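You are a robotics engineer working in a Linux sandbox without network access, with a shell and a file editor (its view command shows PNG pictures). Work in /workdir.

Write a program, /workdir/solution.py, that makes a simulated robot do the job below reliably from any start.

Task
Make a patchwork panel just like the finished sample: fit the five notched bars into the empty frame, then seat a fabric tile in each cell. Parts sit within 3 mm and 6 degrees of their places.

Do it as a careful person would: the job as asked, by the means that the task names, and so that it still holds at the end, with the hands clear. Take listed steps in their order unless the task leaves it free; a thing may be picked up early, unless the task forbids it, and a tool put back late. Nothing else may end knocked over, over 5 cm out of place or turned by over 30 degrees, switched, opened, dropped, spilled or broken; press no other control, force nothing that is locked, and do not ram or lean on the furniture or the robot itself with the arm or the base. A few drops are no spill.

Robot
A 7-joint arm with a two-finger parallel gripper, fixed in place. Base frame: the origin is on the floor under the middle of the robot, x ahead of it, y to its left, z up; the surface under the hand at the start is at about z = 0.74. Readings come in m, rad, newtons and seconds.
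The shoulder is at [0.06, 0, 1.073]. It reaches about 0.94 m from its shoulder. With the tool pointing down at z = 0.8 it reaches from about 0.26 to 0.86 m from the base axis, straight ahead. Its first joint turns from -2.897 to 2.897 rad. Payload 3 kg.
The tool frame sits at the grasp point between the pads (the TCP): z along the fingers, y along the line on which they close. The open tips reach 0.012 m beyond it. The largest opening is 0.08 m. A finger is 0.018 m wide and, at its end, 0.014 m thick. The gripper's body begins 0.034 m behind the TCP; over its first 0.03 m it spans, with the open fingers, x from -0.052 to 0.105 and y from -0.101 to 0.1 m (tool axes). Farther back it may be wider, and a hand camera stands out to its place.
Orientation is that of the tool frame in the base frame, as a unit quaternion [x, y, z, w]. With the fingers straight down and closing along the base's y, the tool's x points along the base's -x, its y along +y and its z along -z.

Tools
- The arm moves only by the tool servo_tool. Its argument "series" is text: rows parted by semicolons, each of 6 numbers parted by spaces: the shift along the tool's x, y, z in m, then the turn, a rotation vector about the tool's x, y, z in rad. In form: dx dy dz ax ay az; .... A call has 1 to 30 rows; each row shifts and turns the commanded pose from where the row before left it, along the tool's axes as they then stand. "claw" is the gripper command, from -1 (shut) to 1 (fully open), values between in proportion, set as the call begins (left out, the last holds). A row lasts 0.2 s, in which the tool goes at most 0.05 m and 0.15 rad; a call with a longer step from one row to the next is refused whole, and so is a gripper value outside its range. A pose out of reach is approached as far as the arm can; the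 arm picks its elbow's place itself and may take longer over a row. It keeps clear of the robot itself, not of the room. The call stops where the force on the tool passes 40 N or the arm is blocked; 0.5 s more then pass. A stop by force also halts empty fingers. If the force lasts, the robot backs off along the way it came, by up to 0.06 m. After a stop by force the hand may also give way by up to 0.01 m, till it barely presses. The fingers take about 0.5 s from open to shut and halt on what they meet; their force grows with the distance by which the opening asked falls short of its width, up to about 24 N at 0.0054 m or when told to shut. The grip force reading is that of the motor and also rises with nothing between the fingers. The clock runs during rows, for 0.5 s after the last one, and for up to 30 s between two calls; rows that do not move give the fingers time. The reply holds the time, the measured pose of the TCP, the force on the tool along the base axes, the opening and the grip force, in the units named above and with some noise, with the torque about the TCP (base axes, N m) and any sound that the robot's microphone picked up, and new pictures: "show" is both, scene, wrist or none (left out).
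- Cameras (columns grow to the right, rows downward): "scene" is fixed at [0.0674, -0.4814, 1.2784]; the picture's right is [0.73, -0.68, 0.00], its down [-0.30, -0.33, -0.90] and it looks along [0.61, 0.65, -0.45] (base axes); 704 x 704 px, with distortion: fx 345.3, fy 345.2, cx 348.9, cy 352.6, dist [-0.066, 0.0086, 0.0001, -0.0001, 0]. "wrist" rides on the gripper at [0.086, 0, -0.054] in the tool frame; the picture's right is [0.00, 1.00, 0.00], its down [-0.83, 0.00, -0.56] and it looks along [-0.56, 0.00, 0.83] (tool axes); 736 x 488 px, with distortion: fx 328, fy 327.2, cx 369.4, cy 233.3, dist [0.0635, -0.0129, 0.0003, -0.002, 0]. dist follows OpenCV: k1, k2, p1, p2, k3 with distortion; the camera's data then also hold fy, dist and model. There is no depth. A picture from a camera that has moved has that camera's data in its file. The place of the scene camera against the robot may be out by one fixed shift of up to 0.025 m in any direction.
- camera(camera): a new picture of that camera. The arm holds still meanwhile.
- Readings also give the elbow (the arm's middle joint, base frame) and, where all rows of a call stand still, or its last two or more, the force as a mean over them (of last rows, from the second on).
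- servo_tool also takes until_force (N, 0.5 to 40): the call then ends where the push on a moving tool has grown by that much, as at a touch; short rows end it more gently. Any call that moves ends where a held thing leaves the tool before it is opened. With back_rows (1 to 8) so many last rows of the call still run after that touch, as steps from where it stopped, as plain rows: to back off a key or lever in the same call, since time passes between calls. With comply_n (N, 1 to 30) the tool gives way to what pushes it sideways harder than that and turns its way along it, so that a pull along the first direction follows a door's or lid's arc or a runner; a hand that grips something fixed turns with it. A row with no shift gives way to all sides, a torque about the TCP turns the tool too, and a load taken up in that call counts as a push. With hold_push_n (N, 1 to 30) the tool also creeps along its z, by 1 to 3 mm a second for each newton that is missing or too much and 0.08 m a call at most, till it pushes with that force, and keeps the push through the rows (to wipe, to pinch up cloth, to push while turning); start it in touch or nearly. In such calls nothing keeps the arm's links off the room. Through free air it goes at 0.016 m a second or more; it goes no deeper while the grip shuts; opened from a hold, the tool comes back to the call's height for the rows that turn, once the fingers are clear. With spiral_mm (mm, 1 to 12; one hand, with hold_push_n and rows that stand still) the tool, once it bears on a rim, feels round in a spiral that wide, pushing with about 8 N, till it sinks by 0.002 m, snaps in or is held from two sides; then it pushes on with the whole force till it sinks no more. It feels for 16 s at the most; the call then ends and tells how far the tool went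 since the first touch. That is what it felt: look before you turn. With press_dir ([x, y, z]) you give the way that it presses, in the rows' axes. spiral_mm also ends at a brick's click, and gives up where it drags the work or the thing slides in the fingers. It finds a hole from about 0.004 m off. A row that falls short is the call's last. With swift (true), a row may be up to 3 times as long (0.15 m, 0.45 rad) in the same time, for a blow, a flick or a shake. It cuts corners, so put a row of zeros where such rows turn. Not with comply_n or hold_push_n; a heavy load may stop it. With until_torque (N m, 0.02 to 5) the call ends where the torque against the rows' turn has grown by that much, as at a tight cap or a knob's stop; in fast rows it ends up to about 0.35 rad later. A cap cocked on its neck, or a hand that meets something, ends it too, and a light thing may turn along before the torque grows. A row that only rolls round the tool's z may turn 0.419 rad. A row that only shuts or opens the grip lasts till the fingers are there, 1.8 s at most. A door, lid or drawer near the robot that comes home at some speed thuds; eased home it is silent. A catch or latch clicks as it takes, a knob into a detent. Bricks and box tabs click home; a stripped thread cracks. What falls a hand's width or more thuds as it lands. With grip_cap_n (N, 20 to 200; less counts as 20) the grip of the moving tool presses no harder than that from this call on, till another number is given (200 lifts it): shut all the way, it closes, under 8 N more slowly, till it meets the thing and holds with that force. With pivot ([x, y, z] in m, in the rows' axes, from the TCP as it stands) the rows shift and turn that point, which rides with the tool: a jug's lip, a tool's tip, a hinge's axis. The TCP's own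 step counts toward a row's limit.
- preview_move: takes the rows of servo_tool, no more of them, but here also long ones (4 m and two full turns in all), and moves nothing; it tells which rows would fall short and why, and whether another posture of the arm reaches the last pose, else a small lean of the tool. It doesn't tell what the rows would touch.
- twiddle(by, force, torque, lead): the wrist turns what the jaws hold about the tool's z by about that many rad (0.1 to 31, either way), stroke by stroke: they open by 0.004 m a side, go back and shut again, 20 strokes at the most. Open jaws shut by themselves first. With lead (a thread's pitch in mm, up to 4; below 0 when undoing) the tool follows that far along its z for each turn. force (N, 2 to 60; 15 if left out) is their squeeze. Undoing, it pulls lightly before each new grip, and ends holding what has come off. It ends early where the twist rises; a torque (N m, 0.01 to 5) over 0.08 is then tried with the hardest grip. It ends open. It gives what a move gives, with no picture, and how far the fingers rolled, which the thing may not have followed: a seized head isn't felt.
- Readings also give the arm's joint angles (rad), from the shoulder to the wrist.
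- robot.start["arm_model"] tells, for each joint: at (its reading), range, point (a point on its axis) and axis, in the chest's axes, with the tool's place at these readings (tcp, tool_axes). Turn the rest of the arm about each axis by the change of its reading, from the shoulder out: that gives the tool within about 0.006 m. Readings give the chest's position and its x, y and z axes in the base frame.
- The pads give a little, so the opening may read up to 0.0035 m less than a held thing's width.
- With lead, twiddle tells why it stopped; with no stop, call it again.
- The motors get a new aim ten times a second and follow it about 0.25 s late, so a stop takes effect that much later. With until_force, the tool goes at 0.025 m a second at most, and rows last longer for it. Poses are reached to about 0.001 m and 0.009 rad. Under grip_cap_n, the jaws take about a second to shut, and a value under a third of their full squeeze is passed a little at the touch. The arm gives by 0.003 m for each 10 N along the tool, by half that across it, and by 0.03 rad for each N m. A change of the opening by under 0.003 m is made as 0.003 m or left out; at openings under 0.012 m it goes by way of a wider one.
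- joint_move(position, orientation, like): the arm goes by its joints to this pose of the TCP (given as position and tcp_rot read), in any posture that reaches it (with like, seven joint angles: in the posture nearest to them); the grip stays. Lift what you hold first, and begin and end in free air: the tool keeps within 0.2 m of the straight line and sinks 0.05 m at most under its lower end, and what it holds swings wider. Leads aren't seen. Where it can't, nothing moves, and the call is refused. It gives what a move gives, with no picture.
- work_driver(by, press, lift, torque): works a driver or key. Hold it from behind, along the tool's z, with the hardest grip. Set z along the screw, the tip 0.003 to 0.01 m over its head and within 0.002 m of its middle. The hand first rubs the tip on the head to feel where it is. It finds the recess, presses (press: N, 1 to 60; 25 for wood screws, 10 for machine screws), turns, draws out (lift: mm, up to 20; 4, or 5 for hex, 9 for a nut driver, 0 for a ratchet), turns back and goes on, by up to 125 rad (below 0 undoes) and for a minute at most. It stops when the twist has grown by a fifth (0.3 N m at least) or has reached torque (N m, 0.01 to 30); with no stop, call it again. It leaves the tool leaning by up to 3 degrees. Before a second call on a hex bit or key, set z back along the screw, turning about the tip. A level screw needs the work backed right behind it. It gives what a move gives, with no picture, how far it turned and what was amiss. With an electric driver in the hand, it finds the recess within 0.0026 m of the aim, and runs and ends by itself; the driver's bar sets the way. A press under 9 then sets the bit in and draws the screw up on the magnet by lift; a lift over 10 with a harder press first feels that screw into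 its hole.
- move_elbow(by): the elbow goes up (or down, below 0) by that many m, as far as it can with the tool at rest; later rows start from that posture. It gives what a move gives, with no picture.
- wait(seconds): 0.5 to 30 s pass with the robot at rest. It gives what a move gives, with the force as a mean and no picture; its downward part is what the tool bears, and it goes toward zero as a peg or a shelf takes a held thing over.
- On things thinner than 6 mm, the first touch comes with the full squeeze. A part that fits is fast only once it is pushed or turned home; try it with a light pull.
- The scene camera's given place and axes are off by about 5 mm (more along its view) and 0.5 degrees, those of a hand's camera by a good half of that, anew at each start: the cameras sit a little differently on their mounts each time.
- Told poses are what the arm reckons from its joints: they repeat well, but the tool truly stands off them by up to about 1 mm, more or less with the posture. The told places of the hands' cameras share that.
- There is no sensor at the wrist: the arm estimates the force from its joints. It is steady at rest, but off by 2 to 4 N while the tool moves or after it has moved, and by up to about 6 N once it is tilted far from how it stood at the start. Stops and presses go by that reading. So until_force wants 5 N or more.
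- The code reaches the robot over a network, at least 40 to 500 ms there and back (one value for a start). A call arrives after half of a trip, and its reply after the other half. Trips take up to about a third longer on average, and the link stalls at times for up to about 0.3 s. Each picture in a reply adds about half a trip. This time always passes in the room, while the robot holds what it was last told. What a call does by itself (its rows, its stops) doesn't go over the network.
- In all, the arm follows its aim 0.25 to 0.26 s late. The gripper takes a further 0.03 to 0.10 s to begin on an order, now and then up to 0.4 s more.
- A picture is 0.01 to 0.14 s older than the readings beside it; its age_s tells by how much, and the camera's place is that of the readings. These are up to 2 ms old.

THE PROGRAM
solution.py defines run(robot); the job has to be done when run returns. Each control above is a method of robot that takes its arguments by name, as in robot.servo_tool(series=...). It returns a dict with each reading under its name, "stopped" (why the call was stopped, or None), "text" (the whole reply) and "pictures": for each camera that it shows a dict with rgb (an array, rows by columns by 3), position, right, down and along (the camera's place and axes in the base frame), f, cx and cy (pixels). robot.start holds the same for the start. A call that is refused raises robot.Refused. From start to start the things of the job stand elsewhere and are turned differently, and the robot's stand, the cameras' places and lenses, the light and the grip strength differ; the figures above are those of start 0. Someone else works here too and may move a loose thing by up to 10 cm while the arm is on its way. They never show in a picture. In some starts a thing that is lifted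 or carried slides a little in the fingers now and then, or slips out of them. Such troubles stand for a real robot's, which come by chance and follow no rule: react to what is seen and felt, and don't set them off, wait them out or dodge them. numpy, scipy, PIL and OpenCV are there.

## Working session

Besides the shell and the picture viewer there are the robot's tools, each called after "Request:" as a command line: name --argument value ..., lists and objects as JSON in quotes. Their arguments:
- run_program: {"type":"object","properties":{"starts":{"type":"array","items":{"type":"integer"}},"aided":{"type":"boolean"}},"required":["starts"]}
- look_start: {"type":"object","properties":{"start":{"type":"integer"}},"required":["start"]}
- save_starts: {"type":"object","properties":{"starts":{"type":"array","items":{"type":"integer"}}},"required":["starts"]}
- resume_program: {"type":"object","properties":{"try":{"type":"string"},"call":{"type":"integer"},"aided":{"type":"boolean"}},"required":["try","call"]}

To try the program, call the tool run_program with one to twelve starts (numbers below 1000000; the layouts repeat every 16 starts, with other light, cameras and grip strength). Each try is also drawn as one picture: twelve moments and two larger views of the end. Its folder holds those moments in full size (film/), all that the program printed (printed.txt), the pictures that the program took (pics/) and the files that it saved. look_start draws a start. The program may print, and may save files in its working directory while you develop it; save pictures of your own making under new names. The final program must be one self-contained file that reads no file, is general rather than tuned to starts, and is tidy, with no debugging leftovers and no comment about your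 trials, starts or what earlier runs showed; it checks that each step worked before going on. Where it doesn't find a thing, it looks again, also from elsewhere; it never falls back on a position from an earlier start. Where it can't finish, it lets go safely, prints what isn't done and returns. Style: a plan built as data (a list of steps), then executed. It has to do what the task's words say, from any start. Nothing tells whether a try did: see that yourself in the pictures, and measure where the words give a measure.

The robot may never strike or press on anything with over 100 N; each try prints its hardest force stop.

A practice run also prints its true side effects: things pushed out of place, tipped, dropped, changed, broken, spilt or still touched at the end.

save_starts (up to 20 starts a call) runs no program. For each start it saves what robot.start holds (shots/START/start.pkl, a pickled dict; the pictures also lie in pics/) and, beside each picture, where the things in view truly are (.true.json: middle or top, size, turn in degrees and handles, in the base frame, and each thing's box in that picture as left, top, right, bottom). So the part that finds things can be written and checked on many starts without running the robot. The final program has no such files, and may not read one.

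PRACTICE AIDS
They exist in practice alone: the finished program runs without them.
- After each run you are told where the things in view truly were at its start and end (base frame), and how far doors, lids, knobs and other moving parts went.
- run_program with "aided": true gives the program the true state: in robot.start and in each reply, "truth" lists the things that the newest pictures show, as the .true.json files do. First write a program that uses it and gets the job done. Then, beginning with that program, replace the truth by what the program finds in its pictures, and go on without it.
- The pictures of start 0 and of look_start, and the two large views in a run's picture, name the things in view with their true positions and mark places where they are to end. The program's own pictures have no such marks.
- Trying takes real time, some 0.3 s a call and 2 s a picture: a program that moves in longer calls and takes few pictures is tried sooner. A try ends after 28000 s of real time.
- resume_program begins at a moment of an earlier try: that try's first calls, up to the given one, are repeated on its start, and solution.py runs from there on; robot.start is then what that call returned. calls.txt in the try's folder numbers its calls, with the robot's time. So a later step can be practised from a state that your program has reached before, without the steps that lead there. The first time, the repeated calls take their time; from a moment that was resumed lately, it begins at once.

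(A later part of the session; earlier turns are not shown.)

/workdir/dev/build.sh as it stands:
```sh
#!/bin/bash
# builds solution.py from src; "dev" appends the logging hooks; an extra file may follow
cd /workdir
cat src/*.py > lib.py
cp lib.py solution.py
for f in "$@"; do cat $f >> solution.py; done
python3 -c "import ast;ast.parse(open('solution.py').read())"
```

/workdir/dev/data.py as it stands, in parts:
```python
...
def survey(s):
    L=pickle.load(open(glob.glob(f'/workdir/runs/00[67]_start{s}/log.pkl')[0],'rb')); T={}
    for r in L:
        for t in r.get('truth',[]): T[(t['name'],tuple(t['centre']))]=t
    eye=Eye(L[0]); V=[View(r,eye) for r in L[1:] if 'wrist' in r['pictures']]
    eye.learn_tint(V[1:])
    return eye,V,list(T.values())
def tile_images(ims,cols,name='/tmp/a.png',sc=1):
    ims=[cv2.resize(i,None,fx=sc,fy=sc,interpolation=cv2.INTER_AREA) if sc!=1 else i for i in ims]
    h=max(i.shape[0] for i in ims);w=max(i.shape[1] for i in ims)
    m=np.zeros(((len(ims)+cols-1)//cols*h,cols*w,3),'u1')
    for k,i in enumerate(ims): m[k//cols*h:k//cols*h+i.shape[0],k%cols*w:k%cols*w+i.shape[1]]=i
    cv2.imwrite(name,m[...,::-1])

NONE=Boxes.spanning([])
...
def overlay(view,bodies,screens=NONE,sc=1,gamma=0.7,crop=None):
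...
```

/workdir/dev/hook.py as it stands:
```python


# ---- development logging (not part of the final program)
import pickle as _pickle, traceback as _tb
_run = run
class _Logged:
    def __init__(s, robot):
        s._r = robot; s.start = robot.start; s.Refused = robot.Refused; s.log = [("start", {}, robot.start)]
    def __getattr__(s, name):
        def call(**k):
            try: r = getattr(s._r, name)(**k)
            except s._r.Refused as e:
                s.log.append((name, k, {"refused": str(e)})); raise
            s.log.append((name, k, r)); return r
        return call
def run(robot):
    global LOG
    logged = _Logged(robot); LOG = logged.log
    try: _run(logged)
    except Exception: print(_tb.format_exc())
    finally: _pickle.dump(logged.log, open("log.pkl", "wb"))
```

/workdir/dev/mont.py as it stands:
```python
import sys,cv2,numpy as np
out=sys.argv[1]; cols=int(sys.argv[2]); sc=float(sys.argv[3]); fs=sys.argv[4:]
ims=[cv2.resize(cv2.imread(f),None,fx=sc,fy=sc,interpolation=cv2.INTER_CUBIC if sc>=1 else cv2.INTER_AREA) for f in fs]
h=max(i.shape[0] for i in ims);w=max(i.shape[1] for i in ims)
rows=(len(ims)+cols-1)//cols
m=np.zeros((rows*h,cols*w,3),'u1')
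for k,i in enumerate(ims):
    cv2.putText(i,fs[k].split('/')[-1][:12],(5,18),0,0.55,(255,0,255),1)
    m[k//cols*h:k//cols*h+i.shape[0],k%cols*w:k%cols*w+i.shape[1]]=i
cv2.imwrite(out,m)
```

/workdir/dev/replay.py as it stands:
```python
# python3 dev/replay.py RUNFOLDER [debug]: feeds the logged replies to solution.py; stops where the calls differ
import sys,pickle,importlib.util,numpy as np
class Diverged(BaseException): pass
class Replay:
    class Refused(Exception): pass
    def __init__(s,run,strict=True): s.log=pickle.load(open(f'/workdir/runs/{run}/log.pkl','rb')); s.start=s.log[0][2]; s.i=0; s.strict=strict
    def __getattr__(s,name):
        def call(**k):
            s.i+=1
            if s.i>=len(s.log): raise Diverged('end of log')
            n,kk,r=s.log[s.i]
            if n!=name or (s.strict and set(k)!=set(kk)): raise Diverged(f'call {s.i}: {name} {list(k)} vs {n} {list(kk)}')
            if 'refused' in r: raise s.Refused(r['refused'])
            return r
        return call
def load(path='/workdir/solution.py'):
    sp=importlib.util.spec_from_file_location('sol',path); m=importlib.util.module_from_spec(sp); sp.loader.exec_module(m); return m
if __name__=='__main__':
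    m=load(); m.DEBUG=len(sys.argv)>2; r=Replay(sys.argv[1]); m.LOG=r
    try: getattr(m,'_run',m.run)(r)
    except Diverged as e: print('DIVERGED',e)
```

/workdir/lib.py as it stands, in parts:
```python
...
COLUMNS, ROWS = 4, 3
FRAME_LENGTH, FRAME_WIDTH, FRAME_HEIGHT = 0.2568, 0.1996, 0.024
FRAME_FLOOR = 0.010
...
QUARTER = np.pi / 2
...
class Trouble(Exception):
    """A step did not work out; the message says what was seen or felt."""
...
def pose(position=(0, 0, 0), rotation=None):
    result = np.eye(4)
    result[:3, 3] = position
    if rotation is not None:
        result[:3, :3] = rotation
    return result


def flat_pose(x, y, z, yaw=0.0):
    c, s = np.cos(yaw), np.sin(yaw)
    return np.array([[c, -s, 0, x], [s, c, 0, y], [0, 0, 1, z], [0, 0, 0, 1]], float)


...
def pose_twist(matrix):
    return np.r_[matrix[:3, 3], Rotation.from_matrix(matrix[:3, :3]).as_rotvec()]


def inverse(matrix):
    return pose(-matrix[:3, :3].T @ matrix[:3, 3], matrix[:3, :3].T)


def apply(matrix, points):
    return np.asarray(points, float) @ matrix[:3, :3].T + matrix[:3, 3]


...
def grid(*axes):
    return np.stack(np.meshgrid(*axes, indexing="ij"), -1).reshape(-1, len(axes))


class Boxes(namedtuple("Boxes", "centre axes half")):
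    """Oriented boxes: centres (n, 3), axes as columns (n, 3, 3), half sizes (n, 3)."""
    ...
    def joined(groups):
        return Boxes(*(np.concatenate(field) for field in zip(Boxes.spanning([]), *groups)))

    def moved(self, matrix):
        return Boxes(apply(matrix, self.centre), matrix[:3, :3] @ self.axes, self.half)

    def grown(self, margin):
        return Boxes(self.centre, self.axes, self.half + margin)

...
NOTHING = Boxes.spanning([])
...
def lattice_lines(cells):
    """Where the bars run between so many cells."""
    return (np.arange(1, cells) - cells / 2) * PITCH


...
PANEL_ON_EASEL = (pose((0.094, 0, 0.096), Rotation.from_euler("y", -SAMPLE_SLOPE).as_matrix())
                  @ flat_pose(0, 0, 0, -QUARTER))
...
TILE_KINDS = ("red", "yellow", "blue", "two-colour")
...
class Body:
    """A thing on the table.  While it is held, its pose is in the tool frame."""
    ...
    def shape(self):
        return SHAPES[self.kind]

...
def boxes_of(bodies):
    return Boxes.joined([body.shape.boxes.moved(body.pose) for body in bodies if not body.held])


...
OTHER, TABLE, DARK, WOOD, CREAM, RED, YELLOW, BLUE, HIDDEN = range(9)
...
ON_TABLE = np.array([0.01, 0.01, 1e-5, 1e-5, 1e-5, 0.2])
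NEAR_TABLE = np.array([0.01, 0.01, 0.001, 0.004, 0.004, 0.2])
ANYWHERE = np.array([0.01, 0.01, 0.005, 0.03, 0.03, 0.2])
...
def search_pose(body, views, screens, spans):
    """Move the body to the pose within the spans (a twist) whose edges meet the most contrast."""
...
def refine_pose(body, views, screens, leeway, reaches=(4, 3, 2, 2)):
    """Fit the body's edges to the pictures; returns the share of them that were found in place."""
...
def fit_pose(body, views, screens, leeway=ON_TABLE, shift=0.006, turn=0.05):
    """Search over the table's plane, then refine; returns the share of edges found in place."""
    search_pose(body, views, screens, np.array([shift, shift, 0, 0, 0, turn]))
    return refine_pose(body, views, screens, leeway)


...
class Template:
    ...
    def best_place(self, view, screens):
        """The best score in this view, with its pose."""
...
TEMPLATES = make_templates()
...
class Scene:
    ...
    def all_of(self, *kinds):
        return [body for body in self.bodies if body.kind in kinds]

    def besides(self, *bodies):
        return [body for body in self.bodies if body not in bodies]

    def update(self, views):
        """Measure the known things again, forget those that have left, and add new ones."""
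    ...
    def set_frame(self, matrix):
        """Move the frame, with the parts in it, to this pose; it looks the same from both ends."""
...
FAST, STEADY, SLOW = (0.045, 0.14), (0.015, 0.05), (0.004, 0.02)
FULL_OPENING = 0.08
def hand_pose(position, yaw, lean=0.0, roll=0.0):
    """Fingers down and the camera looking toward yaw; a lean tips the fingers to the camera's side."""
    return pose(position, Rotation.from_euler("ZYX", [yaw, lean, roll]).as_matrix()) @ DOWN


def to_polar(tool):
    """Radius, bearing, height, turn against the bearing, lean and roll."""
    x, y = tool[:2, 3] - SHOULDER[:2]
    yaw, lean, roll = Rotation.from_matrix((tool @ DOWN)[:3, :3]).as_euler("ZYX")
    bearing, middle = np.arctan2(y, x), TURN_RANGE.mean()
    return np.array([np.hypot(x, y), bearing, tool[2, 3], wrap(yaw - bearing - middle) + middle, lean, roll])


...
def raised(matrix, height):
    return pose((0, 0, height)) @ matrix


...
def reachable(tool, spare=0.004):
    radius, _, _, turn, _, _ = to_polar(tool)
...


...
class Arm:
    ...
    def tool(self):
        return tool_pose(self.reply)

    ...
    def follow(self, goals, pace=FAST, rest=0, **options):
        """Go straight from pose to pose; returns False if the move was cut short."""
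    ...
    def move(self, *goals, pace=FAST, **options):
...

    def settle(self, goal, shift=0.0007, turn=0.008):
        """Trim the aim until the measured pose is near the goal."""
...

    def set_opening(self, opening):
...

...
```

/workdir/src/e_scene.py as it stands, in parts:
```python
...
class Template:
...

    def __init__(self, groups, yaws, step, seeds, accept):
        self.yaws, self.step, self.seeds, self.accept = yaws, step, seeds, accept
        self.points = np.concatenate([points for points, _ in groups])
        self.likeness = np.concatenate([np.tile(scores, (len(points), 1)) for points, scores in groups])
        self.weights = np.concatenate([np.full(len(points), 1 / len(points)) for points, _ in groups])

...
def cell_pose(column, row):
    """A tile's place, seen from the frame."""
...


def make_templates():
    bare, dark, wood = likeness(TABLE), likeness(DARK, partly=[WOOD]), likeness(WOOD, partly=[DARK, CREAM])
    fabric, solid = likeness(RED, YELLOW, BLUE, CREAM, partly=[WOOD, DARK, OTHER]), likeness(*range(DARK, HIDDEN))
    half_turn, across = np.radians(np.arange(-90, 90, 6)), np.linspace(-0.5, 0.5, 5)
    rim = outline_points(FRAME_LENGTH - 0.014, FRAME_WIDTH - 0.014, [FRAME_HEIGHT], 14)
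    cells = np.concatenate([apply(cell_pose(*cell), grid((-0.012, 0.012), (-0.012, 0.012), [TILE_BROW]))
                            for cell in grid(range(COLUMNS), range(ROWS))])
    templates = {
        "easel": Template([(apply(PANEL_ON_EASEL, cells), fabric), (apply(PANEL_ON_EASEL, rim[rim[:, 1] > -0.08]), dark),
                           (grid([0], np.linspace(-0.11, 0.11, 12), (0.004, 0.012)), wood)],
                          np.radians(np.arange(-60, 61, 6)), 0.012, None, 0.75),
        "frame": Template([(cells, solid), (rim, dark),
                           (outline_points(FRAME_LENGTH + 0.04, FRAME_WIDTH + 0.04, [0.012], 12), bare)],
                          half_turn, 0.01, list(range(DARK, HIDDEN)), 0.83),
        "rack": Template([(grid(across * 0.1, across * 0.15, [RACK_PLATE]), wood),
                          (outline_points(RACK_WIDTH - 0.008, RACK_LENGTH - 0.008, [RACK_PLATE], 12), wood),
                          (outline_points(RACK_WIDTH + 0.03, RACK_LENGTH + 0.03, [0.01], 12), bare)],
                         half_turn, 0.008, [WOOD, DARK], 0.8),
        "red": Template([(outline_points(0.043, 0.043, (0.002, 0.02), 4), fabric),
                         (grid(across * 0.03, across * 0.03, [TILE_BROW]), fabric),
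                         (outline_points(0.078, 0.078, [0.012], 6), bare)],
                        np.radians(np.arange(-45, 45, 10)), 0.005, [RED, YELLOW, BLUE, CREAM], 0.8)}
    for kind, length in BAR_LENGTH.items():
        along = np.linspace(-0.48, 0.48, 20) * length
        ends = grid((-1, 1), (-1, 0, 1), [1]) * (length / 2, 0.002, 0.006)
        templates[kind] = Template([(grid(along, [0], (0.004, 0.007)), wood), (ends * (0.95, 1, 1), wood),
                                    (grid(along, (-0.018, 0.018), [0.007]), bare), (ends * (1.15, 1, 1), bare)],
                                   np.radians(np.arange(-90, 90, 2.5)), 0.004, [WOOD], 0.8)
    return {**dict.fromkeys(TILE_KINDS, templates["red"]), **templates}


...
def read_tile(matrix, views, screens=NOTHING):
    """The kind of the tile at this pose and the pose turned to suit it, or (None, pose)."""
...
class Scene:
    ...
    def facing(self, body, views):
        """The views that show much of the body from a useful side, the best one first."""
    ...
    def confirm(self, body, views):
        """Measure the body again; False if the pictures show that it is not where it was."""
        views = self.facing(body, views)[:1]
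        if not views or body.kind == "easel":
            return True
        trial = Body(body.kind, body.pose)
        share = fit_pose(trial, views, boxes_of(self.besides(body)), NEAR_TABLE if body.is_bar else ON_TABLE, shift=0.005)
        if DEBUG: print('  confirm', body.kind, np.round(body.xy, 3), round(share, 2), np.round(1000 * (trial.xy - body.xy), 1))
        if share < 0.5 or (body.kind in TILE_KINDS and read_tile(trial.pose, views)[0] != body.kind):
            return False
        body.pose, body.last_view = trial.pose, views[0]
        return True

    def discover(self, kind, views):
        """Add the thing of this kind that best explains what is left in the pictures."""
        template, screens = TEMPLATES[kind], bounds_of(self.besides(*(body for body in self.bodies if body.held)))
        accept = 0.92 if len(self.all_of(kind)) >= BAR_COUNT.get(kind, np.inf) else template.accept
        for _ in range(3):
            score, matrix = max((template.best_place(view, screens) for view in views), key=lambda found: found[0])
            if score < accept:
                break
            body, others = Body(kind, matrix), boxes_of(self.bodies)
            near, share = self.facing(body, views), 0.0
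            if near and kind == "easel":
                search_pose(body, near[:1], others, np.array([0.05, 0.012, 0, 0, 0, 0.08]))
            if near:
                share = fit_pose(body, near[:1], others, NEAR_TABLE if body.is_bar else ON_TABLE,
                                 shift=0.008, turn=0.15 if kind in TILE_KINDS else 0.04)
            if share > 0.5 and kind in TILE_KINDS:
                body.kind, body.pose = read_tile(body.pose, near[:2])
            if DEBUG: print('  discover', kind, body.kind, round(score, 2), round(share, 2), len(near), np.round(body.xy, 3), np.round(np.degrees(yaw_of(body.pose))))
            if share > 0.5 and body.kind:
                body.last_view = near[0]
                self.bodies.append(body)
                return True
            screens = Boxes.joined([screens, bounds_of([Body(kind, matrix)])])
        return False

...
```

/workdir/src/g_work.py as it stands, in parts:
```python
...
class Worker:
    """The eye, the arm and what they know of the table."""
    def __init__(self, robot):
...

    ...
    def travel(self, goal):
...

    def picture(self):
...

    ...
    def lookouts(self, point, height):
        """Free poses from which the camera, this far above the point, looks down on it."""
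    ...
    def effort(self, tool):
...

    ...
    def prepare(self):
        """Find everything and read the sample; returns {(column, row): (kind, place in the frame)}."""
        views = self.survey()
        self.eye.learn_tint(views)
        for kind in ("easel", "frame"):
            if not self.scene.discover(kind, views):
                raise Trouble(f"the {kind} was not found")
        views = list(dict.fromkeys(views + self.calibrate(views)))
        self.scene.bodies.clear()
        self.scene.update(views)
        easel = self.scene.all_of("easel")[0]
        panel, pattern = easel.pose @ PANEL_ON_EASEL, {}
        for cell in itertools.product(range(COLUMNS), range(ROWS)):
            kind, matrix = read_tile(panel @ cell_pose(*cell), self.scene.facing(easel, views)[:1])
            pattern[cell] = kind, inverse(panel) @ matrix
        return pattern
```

```bash
cd /workdir && python3 - <<'E'
s=open('src/g_work.py').read()
s=s.rstrip()+'''

    def find(self, part):
        """Look at the part from close by; False if it is no longer there."""
        self.arm.set_opening(FULL_OPENING if not part.is_bar else 0.06)
        self.travel(min(self.lookouts(part.pose[:3, 3], 0.19), key=self.effort))
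        self.scene.update([self.picture()])
        return part in self.scene.bodies

    def measure_held(self, view, search=True):
        part = self.held
        axes, others = abs(part.pose[:3, :3].T), boxes_of(self.scene.bodies)
        if search:
            search_pose(part, [view], others, np.r_[axes @ (0.004, 0, 0.003), axes @ (0, 0.04, 0)])
        return refine_pose(part, [view], others, np.r_[axes @ (0.005, 0.001, 0.002), axes @ (0.004, 0.05, 0.01)])

    def pick(self, part, grasp, opening):
        self.arm.set_opening(opening)
        self.travel(raised(part.pose @ grasp, 0.06))
        view = self.picture()
        self.scene.update([view])
        if part not in self.scene.bodies:
            raise Trouble("the part has been moved")
        self.arm.move(raised(part.pose @ grasp, 0.022), rest=1)
        self.arm.settle(raised(part.pose @ grasp, 0.022))
        self.arm.move(raised(self.arm.aim, -0.022), pace=SLOW, until_force=10)
        self.arm.set_opening(0)
        print('grip', self.arm.width, self.arm.reply['force'], show(inverse(part.pose @ grasp) @ self.arm.tool))
        part.pose, part.held, self.held = inverse(grasp), True, part
        self.arm.move(raised(self.arm.aim, 0.012), pace=SLOW)
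        self.arm.move(raised(self.arm.aim, 0.048), pace=STEADY)
        share = self.measure_held(self.picture())
        print('held', round(share, 2), show(grasp @ part.pose))

    def sight(self, place, search=False):
        """Measure frame and held part in one picture; returns the view and the tool pose that joins them."""
        view = self.picture()
        held = self.measure_held(view, search)
        frame = Body("frame", self.frame.pose)
        screens = Boxes.joined([boxes_of(self.scene.besides(self.frame)), self.held.shape.boxes.moved(view.tool @ self.held.pose).grown(0.001)])
        if search:
            search_pose(frame, [view], screens, np.array([0.004, 0.004, 0, 0, 0, 0.02]))
        share = refine_pose(frame, [view], screens, NEAR_TABLE)
        print('  sight %.2f %.2f' % (held, share), show(inverse(frame.pose @ place) @ view.tool @ self.held.pose), self.arm.reply['force'], 'aim-tool', show(inverse(view.tool) @ self.arm.aim))
        self.scene.set_frame(frame.pose)
        return view, frame.pose @ place @ inverse(self.held.pose)


def show(m):
    t = pose_twist(m)
    return '[%.2f %.2f %.2f | %.1f %.1f %.1f]' % tuple(t * 1000)


'''
open('src/g_work.py','w').write(s)
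E
cat > /tmp/x.py <<'E'
def run(robot):
    w=Worker(robot); p=w.prepare(); arm=w.arm
    seats=[('long',flat_pose(0,y,FRAME_FLOOR)) for y in lattice_lines(ROWS)]+[('short',flat_pose(x,0,FRAME_FLOOR,QUARTER)) for x in lattice_lines(COLUMNS)]
    for kind,seat in seats:
        part=min((b for b in w.scene.all_of(kind) if b.seat is None),key=lambda b:np.hypot(*b.xy))
        opts=[]
        for d,e in itertools.product((0,np.pi),repeat=2):
            g=flat_pose(0,0,0,d)@hand_pose((-0.01 if kind=='short' else 0,0,0.015),0); pl=seat@flat_pose(0,0,0,e)
            if reachable(part.pose@g) and reachable(w.frame.pose@pl@g): opts.append((w.effort(part.pose@g)+abs(to_polar(part.pose@g)[3]-to_polar(w.frame.pose@pl@g)[3]),g,pl))
        _,g,pl=min(opts,key=lambda o:o[0])
        print('==',kind,len(LOG)); w.pick(part,g,0.022)
        w.travel(raised(w.frame.pose@pl@inverse(part.pose),0.05))
        v,goal=w.sight(pl,True)
        for k in range(3):
            arm.move(arm.aim@inverse(v.tool)@raised(goal,0.016),pace=STEADY if k==0 else SLOW)
            v,goal=w.sight(pl)
        z0=arm.tool[2,3]
        for d in (0.004,0.005,0.007):
            ok=arm.follow([raised(arm.aim,-d)],(0.002,0.02),until_force=8)
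            print('  down',ok,arm.reply['stopped'],round(1000*(z0-arm.tool[2,3]),1),arm.reply['force'],arm.reply['torque'])
            v,goal=w.sight(pl,True)
            if not ok: break
        arm.set_opening(0.02); part.held=False; w.held=None; part.seat=pl; part.pose=w.frame.pose@pl
        arm.move(raised(arm.aim,0.06),pace=STEADY)
        v=w.picture(); b=Body(kind,part.pose); sh=fit_pose(b,[v],boxes_of(w.scene.besides(part)),ANYWHERE,shift=.002,turn=.01)
        print('  end',round(sh,2),show(inverse(part.pose)@b.pose))
E
dev/build.sh /tmp/x.py dev/hook.py
```

```text
(no output)
```

Request:
run_program --starts '[0]'

```text
start 0: the program ran to its end; ended at 38 s after 17 calls; force stops 0; side effects: none; picture: runs/010_start0/film.png
truly, at the start (base frame, m): empty panel frame middle [0.671, 0.052, 0.752], turned -84.0 degrees; long lattice bar middle [0.767, 0.216, 0.747], turned -1.0 degrees; long lattice bar middle [0.724, 0.381, 0.762], turned -92.0 degrees; short lattice bar middle [0.684, 0.383, 0.762], turned -92.0 degrees; short lattice bar middle [0.644, 0.384, 0.762], turned -92.0 degrees; short lattice bar middle [0.604, 0.386, 0.762], turned -92.0 degrees; red fabric tile middle [0.512, -0.323, 0.752], turned -147.0 degrees; two-colour fabric tile middle [0.483, -0.127, 0.752], turned 163.0 degrees; two-colour fabric tile middle [0.648, -0.149, 0.752], turned 127.0 degrees; red fabric tile middle [0.537, -0.215, 0.752], turned -29.0 degrees; yellow fabric tile middle [0.408, 0.3, 0.752], turned 22.0 degrees; blue fabric tile middle [0.865, -0.121, 0.752], turned -108.0 degrees; blue fabric tile middle [0.43, 0.406, 0.752], turned -1.0 degrees; yellow fabric tile middle [0.338, -0.085, 0.752], turned -165.0 degrees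; red fabric tile middle [0.468, -0.011, 0.752], turned -57.0 degrees; two-colour fabric tile middle [0.502, 0.194, 0.752], turned 130.0 degrees
truly, at the end (base frame, m): empty panel frame middle [0.671, 0.052, 0.752], turned -84.0 degrees; long lattice bar middle [0.767, 0.216, 0.747], turned -1.0 degrees; long lattice bar middle [0.724, 0.381, 0.762], turned -92.0 degrees; short lattice bar middle [0.684, 0.383, 0.762], turned -92.0 degrees; short lattice bar middle [0.644, 0.384, 0.762], turned -92.0 degrees; short lattice bar middle [0.604, 0.386, 0.762], turned -92.0 degrees; red fabric tile middle [0.512, -0.323, 0.752], turned -147.0 degrees; two-colour fabric tile middle [0.483, -0.127, 0.752], turned 163.0 degrees; two-colour fabric tile middle [0.648, -0.149, 0.752], turned 127.0 degrees; red fabric tile middle [0.537, -0.215, 0.752], turned -29.0 degrees; yellow fabric tile middle [0.408, 0.3, 0.752], turned 22.0 degrees; blue fabric tile middle [0.865, -0.121, 0.752], turned -108.0 degrees; blue fabric tile middle [0.43, 0.406, 0.752], turned -1.0 degrees; yellow fabric tile middle [0.338, -0.085, 0.752], turned -165.0 degrees; red fabric tile middle [0.468, -0.011, 0.752], turned -57.0 degrees; two-colour fabric tile middle [0.502, 0.194, 0.752], turned 130.0 degrees
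Traceback (most recent call last):
  File "solution.py", line 1081, in run
    try: _run(logged)
         ~~~~^^^^^^^^
  File "solution.py", line 1038, in run
    w=Worker(robot); p=w.prepare(); arm=w.arm
                       ~~~~~~~~~^^
  File "solution.py", line 975, in prepare
    raise Trouble(f"the {kind} was not found")
<run_path>.Trouble: the easel was not found
```

```bash
cd /workdir && python3 dev/replay.py 010_start0 d 2>&1 | head -5; python3 dev/mont.py /tmp/a.png 4 0.5 runs/010_start0/pics/0{0[1-9],1*}_wrist.png 2>/dev/null || python3 dev/mont.py /tmp/a.png 4 0.5 $(ls runs/010_start0/pics/*wrist.png | tail -8)
```

```text
  discover easel easel 0.94 0.5 1 [0.849 0.058] 0.0
  discover easel easel 0.77 0.0 1 [0.181 0.347] 2.0
  discover easel easel 0.76 0.0 1 [ 0.198 -0.359] 0.0
Traceback (most recent call last):
  File "/workdir/dev/replay.py", line 20, in <module>
```

View /tmp/a.png

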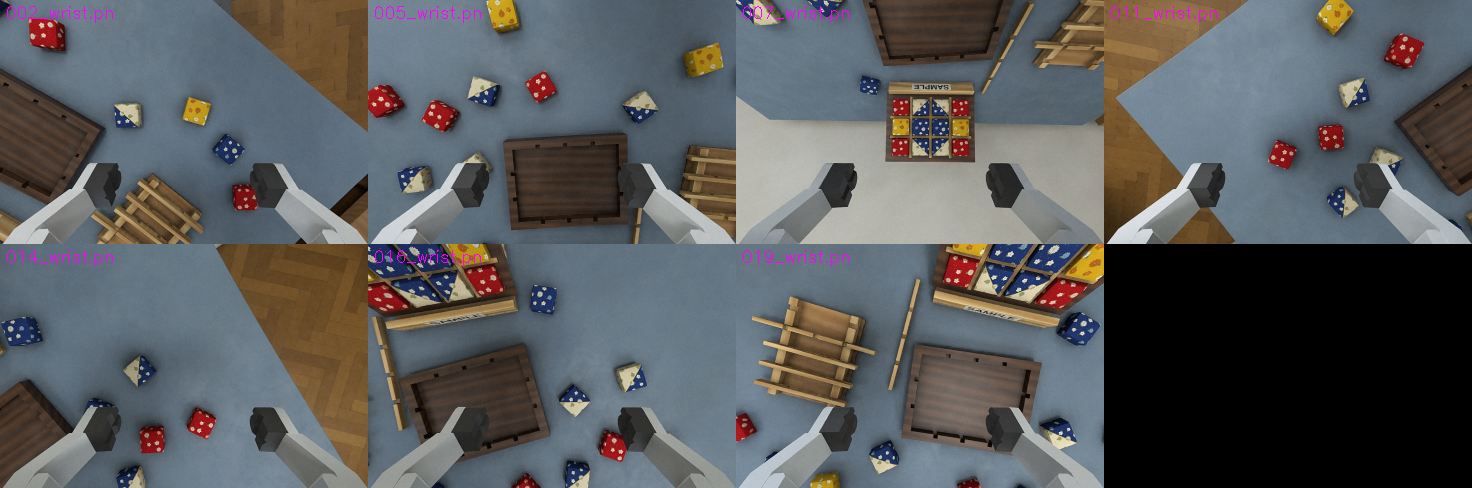

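```bash
cd /workdir && cat > dev/t5.py <<'E'
import sys,time; sys.path.insert(0,'dev')
from data import *
ims=[]
for s in range(16,32):
    eye,V,T=survey(s); v=V[0]
    sc,m=TEMPLATES['easel'].best_place(v,NONE); b=Body('easel',m)
    sh=fit_pose(b,[v],NONE,np.array([.01,.01,.004,.01,.01,.2]),shift=.015,turn=.06)
    print(s,round(sc,2),round(sh,2),np.round(m[:2,3],3),show(inverse(m)@b.pose))
    if s in(16,19,25,29): ims.append(overlay(v,[b],sc=1.5,crop=30))
tile_images(ims,4)
E
python3 dev/t5.py
```

```text
16 0.94 0.94 [0.861 0.048] xyz [-6.08  9.23 -1.13] rot(mrad) [  2.6   2.3 -60.2]
17 0.93 0.89 [0.808 0.076] xyz [-12.59   2.15  -1.2 ] rot(mrad) [  9.8  -0.4 -28.9]
18 0.93 0.95 [0.915 0.1  ] xyz [-14.93   4.93   3.36] rot(mrad) [ -1.3  -2.2 -53.1]
19 0.91 0.98 [ 0.87  -0.011] xyz [-9.5   2.89 -2.61] rot(mrad) [-0.8  2.5  6.5]
20 0.93 0.9 [0.855 0.016] xyz [-8.13 10.34 -1.63] rot(mrad) [  0.1   1.7 -96.8]
21 0.94 0.9 [0.851 0.154] xyz [-6.51  3.48 -3.68] rot(mrad) [  0.6   3.3 -67. ]
22 0.91 0.96 [ 0.898 -0.012] xyz [-8.06 -1.87 -2.3 ] rot(mrad) [-1.3  2.3  6.9]
23 0.93 0.89 [0.867 0.037] xyz [-8.73  9.39  0.72] rot(mrad) [  1.    0.3 -81.8]
24 0.93 0.96 [ 0.827 -0.009] xyz [-8.43  8.95 -0.21] rot(mrad) [  1.1   2.4 -58.7]
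25 0.91 0.93 [ 0.906 -0.137] xyz [-6.85 -3.24 -3.46] rot(mrad) [ 3.9  0.1 54. ]
26 0.93 0.94 [0.865 0.002] xyz [-3.97  8.15 -3.47] rot(mrad) [ -1.5   1.9 -67.4]
27 0.92 0.87 [0.872 0.013] xyz [-13.63   7.45   0.41] rot(mrad) [ -0.5   0.7 -43.5]
28 0.93 0.92 [0.851 0.116] xyz [-15.57   5.17   2.11] rot(mrad) [  1.7   0.5 -80.5]
29 0.91 0.64 [0.86  0.081] xyz [ 8.07  3.24 -1.85] rot(mrad) [ -1.2   2.4 -26.9]
30 0.91 0.87 [ 0.854 -0.112] xyz [ 0.63 -5.74 -2.86] rot(mrad) [-1.2  4.2 24.1]
31 0.92 0.93 [0.911 0.004] xyz [-12.    10.6   -0.88] rot(mrad) [   2.8    2.2 -101.9]
```

View /tmp/a.png

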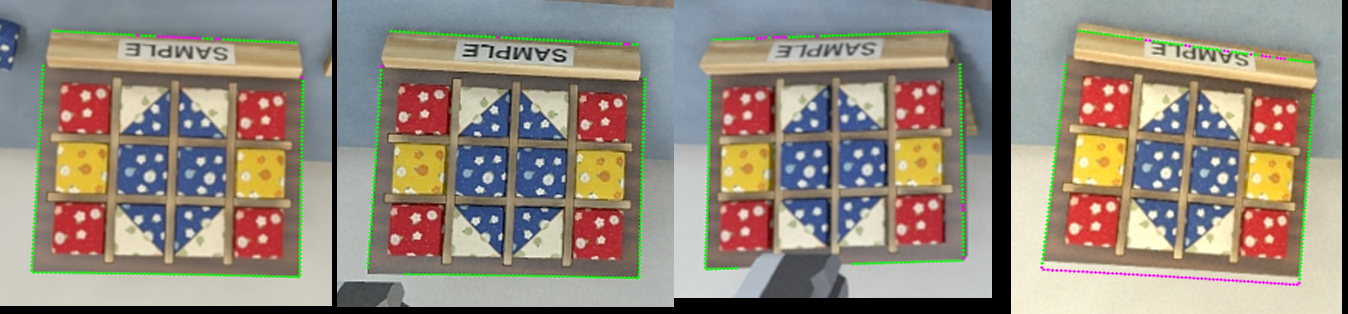

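```bash
cd /workdir && python3 - <<'E'
s=open('src/e_scene.py').read()
s=s.replace('''    def __init__(self, groups, yaws, step, seeds, accept):
        self.yaws, self.step, self.seeds, self.accept = yaws, step, seeds, accept
''','''    def __init__(self, groups, yaws, step, seeds, accept, leeway=ON_TABLE):
        self.yaws, self.step, self.seeds, self.accept, self.leeway = yaws, step, seeds, accept, leeway
''')
s=s.replace('''                           (grid([0], np.linspace(-0.11, 0.11, 12), (0.004, 0.012)), wood)],
                          np.radians(np.arange(-60, 61, 6)), 0.012, None, 0.75),''','''                           (grid([0.008], np.linspace(-0.11, 0.11, 12), [0.035]), wood),
                           (apply(PANEL_ON_EASEL, grid(lattice_lines(COLUMNS), across * 0.1, [FRAME_HEIGHT])), wood)],
                          np.radians(np.arange(-60, 61, 6)), 0.012, None, 0.8, ANYWHERE / 2),''')
s=s.replace("half_turn, 0.01, list(range(DARK, HIDDEN)), 0.83),","half_turn, 0.01, list(range(DARK, HIDDEN)), 0.83, NEAR_TABLE),")
s=s.replace("0.004, [WOOD], 0.8)","0.004, [WOOD], 0.8, NEAR_TABLE)")
s=s.replace('''            if near and kind == "easel":
                search_pose(body, near[:1], others, np.array([0.05, 0.012, 0, 0, 0, 0.08]))
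            if near:
                share = fit_pose(body, near[:1], others, NEAR_TABLE if body.is_bar else ON_TABLE,
                                 shift=0.008, turn=0.15 if kind in TILE_KINDS else 0.04)
''','''            if near:
                share = fit_pose(body, near[:1], others, template.leeway, max(template.step, 0.008), template.yaws[1] - template.yaws[0])
''')
s=s.replace("NEAR_TABLE if body.is_bar else ON_TABLE, shift=0.005)","TEMPLATES[body.kind].leeway, shift=0.005)")
open('src/e_scene.py','w').write(s)
s=open('dev/t5.py').read()
s=s.replace("np.array([.01,.01,.004,.01,.01,.2]),shift=.015,turn=.06","ANYWHERE/2,shift=.012,turn=.105")
open('dev/t5.py','w').write(s)
s=open('src/g_work.py').read()
s=s.replace('''        easel = self.scene.all_of("easel")[0]
        panel, pattern = easel.pose @ PANEL_ON_EASEL, {}
        for cell in itertools.product(range(COLUMNS), range(ROWS)):
            kind, matrix = read_tile(panel @ cell_pose(*cell), self.scene.facing(easel, views)[:1])
            pattern[cell] = kind, inverse(panel) @ matrix
        return pattern
''','''        return self.read_sample()

    def read_sample(self):
        """Returns {(column, row): (kind of tile, its seat in the frame)}."""
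        easel, pattern = self.scene.all_of("easel")[0], {}
        for distance, aside in ((0.27, 0), (0.33, 0.05), (0.33, -0.05)):
            self.travel(easel.pose @ hand_pose((0.09 - distance, aside, 0.24), 0, -np.radians(25)))
            view = self.picture()
            fit_pose(easel, [view], NOTHING, ANYWHERE / 2, 0.012)
            panel = easel.pose @ PANEL_ON_EASEL
            for cell in itertools.product(range(COLUMNS), range(ROWS)):
                kind, matrix = read_tile(panel @ cell_pose(*cell), [view])
                if kind:
                    pattern.setdefault(cell, (kind, inverse(panel) @ matrix))
            if len(pattern) == COLUMNS * ROWS:
                return pattern
        raise Trouble("the sample could not be read")
''')
open('src/g_work.py','w').write(s)
E
dev/build.sh /tmp/x.py dev/hook.py; python3 dev/t5.py
```

```text
16 0.97 0.94 [0.858 0.058] xyz [-4.21 -1.83 -0.76] rot(mrad) [ 3.4  6.2 19.6]
17 0.98 0.9 [0.795 0.079] xyz [-0.03 -0.46 -0.91] rot(mrad) [12.8  2.5 20.1]
18 0.97 0.92 [0.898 0.11 ] xyz [ 3.79 -5.42  2.44] rot(mrad) [ 0.9 -9.4 55.8]
19 0.96 0.99 [ 0.861 -0.008] xyz [-1.38 -0.28 -1.9 ] rot(mrad) [0.  8.8 7.9]
20 0.97 0.9 [0.849 0.027] xyz [-3.22 -0.83 -1.33] rot(mrad) [-0.6  4.4 19.7]
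21 0.93 0.87 [0.845 0.16 ] xyz [-10.4  -11.97   0.65] rot(mrad) [4.6 4.7 6.9]
22 0.97 0.96 [ 0.893 -0.015] xyz [-3.45  1.62 -1.75] rot(mrad) [ -0.9   7.4 -14.1]
23 0.95 0.89 [0.857 0.047] xyz [ 1.58 -0.25  0.6 ] rot(mrad) [ 1.8 -0.3 -1.8]
24 0.97 0.95 [0.825 0.001] xyz [-5.58 -1.21 -0.09] rot(mrad) [ 1.1  3.9 10.9]
25 0.94 0.84 [ 0.899 -0.143] xyz [-1.27  6.83 -1.97] rot(mrad) [ -4.1   6.9 -35.6]
26 0.97 0.94 [0.86  0.009] xyz [-0.08  0.27 -2.76] rot(mrad) [-1.8  8.7 -8.8]
27 0.97 0.8 [0.864 0.016] xyz [-3.31  4.88 -0.23] rot(mrad) [-10.1   1.6 -35.4]
28 0.97 0.98 [0.831 0.121] xyz [4.32 0.96 1.85] rot(mrad) [  2.2  -1.5 -14.4]
29 0.97 0.66 [0.861 0.085] xyz [ 3.45  0.34 -2.17] rot(mrad) [-13.    6.6 -24.8]
30 0.95 0.78 [ 0.837 -0.113] xyz [11.68 -0.28 -0.64] rot(mrad) [ -4.9   9.6 -15.2]
31 0.95 0.93 [0.899 0.013] xyz [-0.16  1.12 -0.66] rot(mrad) [3.8 4.9 0.3]
```

Request:
run_program --starts '[0]'

```text
start 0: the program ran to its end; ended at 276 s after 166 calls; force stops 0; side effects: none; picture: runs/011_start0/film.png
truly, at the start (base frame, m): empty panel frame middle [0.671, 0.052, 0.752], turned -84.0 degrees; long lattice bar middle [0.767, 0.216, 0.747], turned -1.0 degrees; long lattice bar middle [0.724, 0.381, 0.762], turned -92.0 degrees; short lattice bar middle [0.684, 0.383, 0.762], turned -92.0 degrees; short lattice bar middle [0.644, 0.384, 0.762], turned -92.0 degrees; short lattice bar middle [0.604, 0.386, 0.762], turned -92.0 degrees; red fabric tile middle [0.512, -0.323, 0.752], turned -147.0 degrees; two-colour fabric tile middle [0.483, -0.127, 0.752], turned 163.0 degrees; two-colour fabric tile middle [0.648, -0.149, 0.752], turned 127.0 degrees; red fabric tile middle [0.537, -0.215, 0.752], turned -29.0 degrees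; yellow fabric tile middle [0.408, 0.3, 0.752], turned 22.0 degrees; blue fabric tile middle [0.865, -0.121, 0.752], turned -108.0 degrees; blue fabric tile middle [0.43, 0.406, 0.752], turned -1.0 degrees; yellow fabric tile middle [0.338, -0.085, 0.752], turned -165.0 degrees; red fabric tile middle [0.468, -0.011, 0.752], turned -57.0 degrees; two-colour fabric tile middle [0.502, 0.194, 0.752], turned 130.0 degrees
truly, at the end (base frame, m): empty panel frame middle [0.671, 0.051, 0.752], turned -84.0 degrees; long lattice bar middle [0.642, 0.048, 0.757], turned -84.0 degrees; long lattice bar middle [0.699, 0.055, 0.757], turned -84.0 degrees; short lattice bar middle [0.707, -0.002, 0.767], turned -174.0 degrees; short lattice bar middle [0.671, 0.051, 0.757], turned -174.0 degrees; short lattice bar middle [0.665, 0.108, 0.757], turned -174.0 degrees; red fabric tile middle [0.512, -0.323, 0.752], turned -147.0 degrees; two-colour fabric tile middle [0.483, -0.127, 0.752], turned 163.0 degrees; two-colour fabric tile middle [0.648, -0.149, 0.752], turned 127.0 degrees; red fabric tile middle [0.537, -0.215, 0.752], turned -29.0 degrees; yellow fabric tile middle [0.408, 0.3, 0.752], turned 22.0 degrees; blue fabric tile middle [0.865, -0.121, 0.752], turned -108.0 degrees; blue fabric tile middle [0.43, 0.406, 0.752], turned -1.0 degrees; yellow fabric tile middle [0.338, -0.085, 0.752], turned -165.0 degrees; red fabric tile middle [0.468, -0.011, 0.752], turned -57.0 degrees; two-colour fabric tile middle [0.502, 0.194, 0.752], turned 130.0 degrees
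3.6 -3.1] [0.9, 0.2, 2.8] aim-tool [0.53 0.60 0.70 | 2.1 -0.3 0.4]
  end 0.99 [-0.91 1.05 -1.08 | -0.9 4.1 -3.3]
== short 113
grip 0.0074 [2.4, 0.1, 0.8] [-0.42 -0.09 0.64 | 0.9 -1.0 4.1]
held 0.85 [0.05 -0.26 0.51 | 0.0 5.5 1.8]
  sight 0.88 0.89 [-0.76 -0.77 49.62 | 1.6 -9.7 3.0] [0.8, 2.0, 3.3] aim-tool [0.77 0.14 -0.48 | -1.0 -5.1 4.6]
  sight 0.93 0.79 [0.21 0.19 16.44 | 2.5 2.4 3.5] [0.1, 2.3, 3.7] aim-tool [0.62 0.40 -0.18 | -3.2 -3.2 7.9]
  sight 0.94 0.78 [-0.50 -0.43 16.35 | 2.8 1.6 -5.2] [0.6, 2.3, 3.6] aim-tool [1.26 -0.18 0.13 | -6.1 -0.9 2.7]
  sight 0.94 0.76 [0.27 0.30 16.31 | -4.1 -2.8 -5.4] [0.4, 1.6, 2.7] aim-tool [0.76 -0.03 0.58 | -2.2 -4.9 -2.5]
  down True None 4.7 [0.7, 0.7, 2.8] [0.08, 0.19, 0.02]
  sight 0.94 0.73 [0.09 0.10 11.60 | -4.4 -1.4 -1.7] [0.9, 1.0, 2.7] aim-tool [1.14 -0.12 -0.13 | -1.9 -5.0 -0.0]
  down True None 9.5 [1.3, -0.3, 3.3] [0.05, 0.24, -0.07]
  sight 0.92 0.67 [3.96 0.00 6.40 | -3.8 0.5 2.1] [1.4, -0.3, 3.2] aim-tool [0.87 -0.25 -0.14 | -2.3 -5.1 -2.0]
  down True None 16.4 [0.9, 1.8, 3.4] [-0.07, -0.13, -0.17]
  sight 1.00 0.69 [-0.30 0.28 -0.76 | -4.2 4.8 7.4] [-0.2, 0.8, 3.0] aim-tool [0.89 -0.07 0.08 | -2.1 -1.4 5.0]
  end 1.0 [-1.47 0.43 -2.42 | 0.0 5.9 6.2]
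== short 140
grip 0.0074 [-0.3, -0.6, 1.5] [-0.06 -0.49 0.50 | -4.6 1.7 0.9]
held 0.75 [4.00 -0.24 0.15 | 0.1 16.6 -0.6]
  sight 0.65 0.90 [3.68 -0.09 50.57 | 0.5 -7.4 -3.7] [2.9, 1.9, 0.2] aim-tool [1.32 0.03 -0.92 | -0.1 -4.2 0.5]
  sight 0.74 0.88 [0.58 -0.35 17.03 | 1.8 1.9 4.2] [0.1, 1.2, 1.6] aim-tool [0.66 -0.13 -0.02 | -1.7 -1.7 5.4]
  sight 0.75 0.90 [-0.01 0.41 15.74 | 1.9 -0.9 -5.3] [-0.4, 1.0, 1.5] aim-tool [1.03 0.03 -0.28 | -3.5 0.2 0.8]
  sight 0.74 0.91 [0.07 -0.61 15.84 | -2.6 -3.3 1.0] [0.0, 1.0, 0.6] aim-tool [1.30 -0.61 -0.78 | -1.1 -4.7 1.6]
  down True None 2.5 [-0.2, 1.9, 2.8] [-0.03, -0.33, 0.09]
  sight 0.74 0.87 [3.81 -0.18 13.46 | -3.1 13.8 3.5] [-0.1, 1.7, 2.9] aim-tool [1.44 0.07 1.09 | -0.5 5.5 3.4]
  down True None 7.2 [-0.6, 1.2, 3.7] [-0.18, -0.12, -0.09]
  sight 0.76 0.86 [8.43 -0.36 7.10 | -3.1 64.5 1.9] [-0.2, 2.6, 4.5] aim-tool [1.50 -0.25 1.10 | -0.5 2.2 2.7]
  down False stopped in row 3: the force on the tool changed by as much as was asked; the commanded pose now lies on the row's line, as far along as the tool got 7.2 [-0.7, 2.0, 2.3] [-0.2, 0.18, -0.06]
  sight 0.73 0.82 [12.81 -0.30 7.64 | -2.4 84.0 1.4] [-0.4, 2.0, 1.7] aim-tool [0.28 0.07 0.10 | -0.3 2.2 -1.3]
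  end 0.86 [9.60 -0.26 4.95 | -0.8 7.1 2.7]
```

```bash
cd /workdir && head -40 runs/011_start0/printed.txt | cut -c1-150; python3 dev/mont.py /tmp/a.png 3 0.85 $(ls runs/011_start0/pics/*wrist.png | tail -10 | sed -n '1,2p;6,7p;9,10p')
```

```text
== long 29
grip 0.0077 [-0.1, 0.7, 2.2] [0.03 -0.36 0.18 | 2.4 0.0 1.4]
held 0.95 [0.81 0.16 -0.14 | -0.0 -9.6 1.1]
  sight 0.94 1.00 [-0.37 0.11 48.54 | 2.3 9.7 -11.0] [1.7, -0.3, 1.7] aim-tool [0.29 0.54 0.19 | 0.1 2.7 -2.0]
  sight 0.96 0.97 [0.07 0.02 16.19 | -5.3 5.1 -3.4] [1.0, -0.1, 1.1] aim-tool [0.60 0.63 0.36 | -3.6 -0.9 -4.2]
  sight 0.95 0.98 [0.07 0.15 16.22 | -0.5 -1.0 5.1] [1.5, -0.4, 2.0] aim-tool [0.54 0.64 0.20 | -3.1 0.4 1.0]
  sight 0.96 0.97 [-0.21 0.19 16.21 | -1.1 -0.8 -4.3] [1.2, -0.5, 1.2] aim-tool [0.57 0.46 0.43 | -4.0 1.5 -2.2]
  down True None 4.2 [2.7, -1.5, 0.9] [0.1, 0.22, 0.04]
  sight 0.96 0.98 [-0.15 0.38 12.10 | -0.9 -2.7 -3.8] [2.7, -1.6, 1.2] aim-tool [0.70 0.12 0.43 | -3.8 1.4 -1.7]
  down True None 9.5 [0.9, -0.5, 3.8] [0.15, 0.1, -0.08]
  sight 0.98 0.96 [-0.57 0.56 7.01 | -1.6 -2.8 -4.1] [0.9, -0.5, 3.9] aim-tool [0.51 0.13 0.44 | -3.5 1.5 -2.2]
  down True None 15.7 [-1.4, -0.7, 5.1] [0.08, -0.12, 0.05]
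  sight 0.97 0.92 [-0.33 0.82 0.35 | -1.0 0.7 -5.1] [-0.9, -0.7, 5.3] aim-tool [0.44 0.10 0.73 | -3.3 0.3 -2.1]
  end 0.99 [-0.07 0.78 0.26 | -0.4 1.1 -5.5]
== long 58
grip 0.0077 [2.1, 0.1, 1.6] [0.27 0.15 0.18 | 2.9 5.3 0.7]
held 0.87 [-1.06 -0.19 0.30 | 0.0 4.4 0.0]
  sight 0.99 1.00 [0.00 -0.64 50.13 | -1.3 1.4 5.5] [1.2, 1.0, 1.6] aim-tool [-0.22 0.01 0.28 | 3.9 1.9 1.1]
  sight 0.97 1.00 [0.63 0.05 15.82 | 2.1 -3.7 0.4] [1.8, 0.4, 1.3] aim-tool [-0.78 -0.21 -0.03 | 2.9 -0.7 2.1]
  sight 0.96 1.00 [-0.03 0.76 15.89 | 2.7 -3.0 0.5] [1.0, -0.2, 1.1] aim-tool [-0.60 0.60 -0.21 | 0.7 -4.4 2.5]
  sight 0.97 1.00 [-0.13 -0.44 15.89 | -3.0 3.7 0.8] [1.5, 0.6, 0.0] aim-tool [-0.47 0.26 -0.24 | 4.1 -0.7 3.1]
  down True None 3.1 [0.9, 0.8, 1.5] [0.04, 0.0, -0.01]
  sight 0.95 1.00 [-0.13 -0.28 12.85 | -2.1 3.8 0.6] [1.4, 1.0, 1.7] aim-tool [-0.35 0.60 0.85 | 3.3 0.3 3.2]
  down True None 8.9 [1.6, 0.6, 0.3] [0.0, 0.05, 0.0]
  sight 0.98 0.99 [-0.36 -0.13 7.30 | -3.1 3.6 0.2] [1.0, 0.8, 0.3] aim-tool [0.09 0.75 0.17 | 3.8 -0.7 2.9]
  down True None 15.9 [0.2, 1.7, 1.1] [-0.09, 0.01, 0.09]
  sight 0.96 0.98 [-0.55 -0.08 -0.06 | -3.4 2.2 -0.3] [0.0, 1.9, 1.4] aim-tool [-0.06 0.40 0.05 | 4.0 -2.1 3.3]
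  end 0.99 [-0.26 0.16 -0.79 | -0.4 -0.1 -0.5]
== short 87
grip 0.0077 [-0.3, 1.0, 1.6] [0.26 0.55 0.53 | -3.4 3.7 0.4]
held 0.82 [0.11 -0.23 1.03 | 0.1 -1.1 1.4]
  sight 0.87 0.92 [0.22 0.74 50.47 | 0.5 -5.6 4.9] [2.2, -0.8, 1.1] aim-tool [-0.04 0.49 0.52 | -1.1 -1.0 4.6]
  sight 0.94 0.85 [0.22 0.52 16.18 | -4.6 4.6 -4.7] [1.0, 0.3, 2.2] aim-tool [-0.01 1.18 -0.15 | 4.1 -2.0 0.6]
  sight 0.92 0.84 [-0.55 -0.20 16.25 | 1.0 0.9 4.0] [-0.3, 0.0, 0.9] aim-tool [0.72 0.99 0.12 | 3.1 -3.9 4.6]
  sight 0.92 0.80 [0.86 -0.25 16.27 | 1.5 2.1 -5.0] [0.3, 0.4, 0.6] aim-tool [-0.10 0.72 0.29 | 1.9 -2.7 -0.3]
  down True None 3.8 [-0.2, 0.7, 2.5] [0.01, 0.13, -0.05]
  sight 0.92 0.84 [0.58 -0.21 12.51 | 0.9 -1.5 -4.3] [0.6, 0.6, 2.7] aim-tool [0.11 0.60 0.58 | 2.1 -6.4 0.2]
  down True None 9.3 [2.4, 0.1, 2.0] [-0.04, 0.27, 0.06]
  sight 0.92 0.63 [3.97 -0.31 6.93 | 1.4 -6.8 -1.5] [1.9, 0.2, 1.8] aim-tool [0.39 0.52 -0.04 | 2.2 -3.1 -0.0]
  down True None 15.9 [1.1, 0.2, 2.7] [-0.01, -0.05, -0.01]
```

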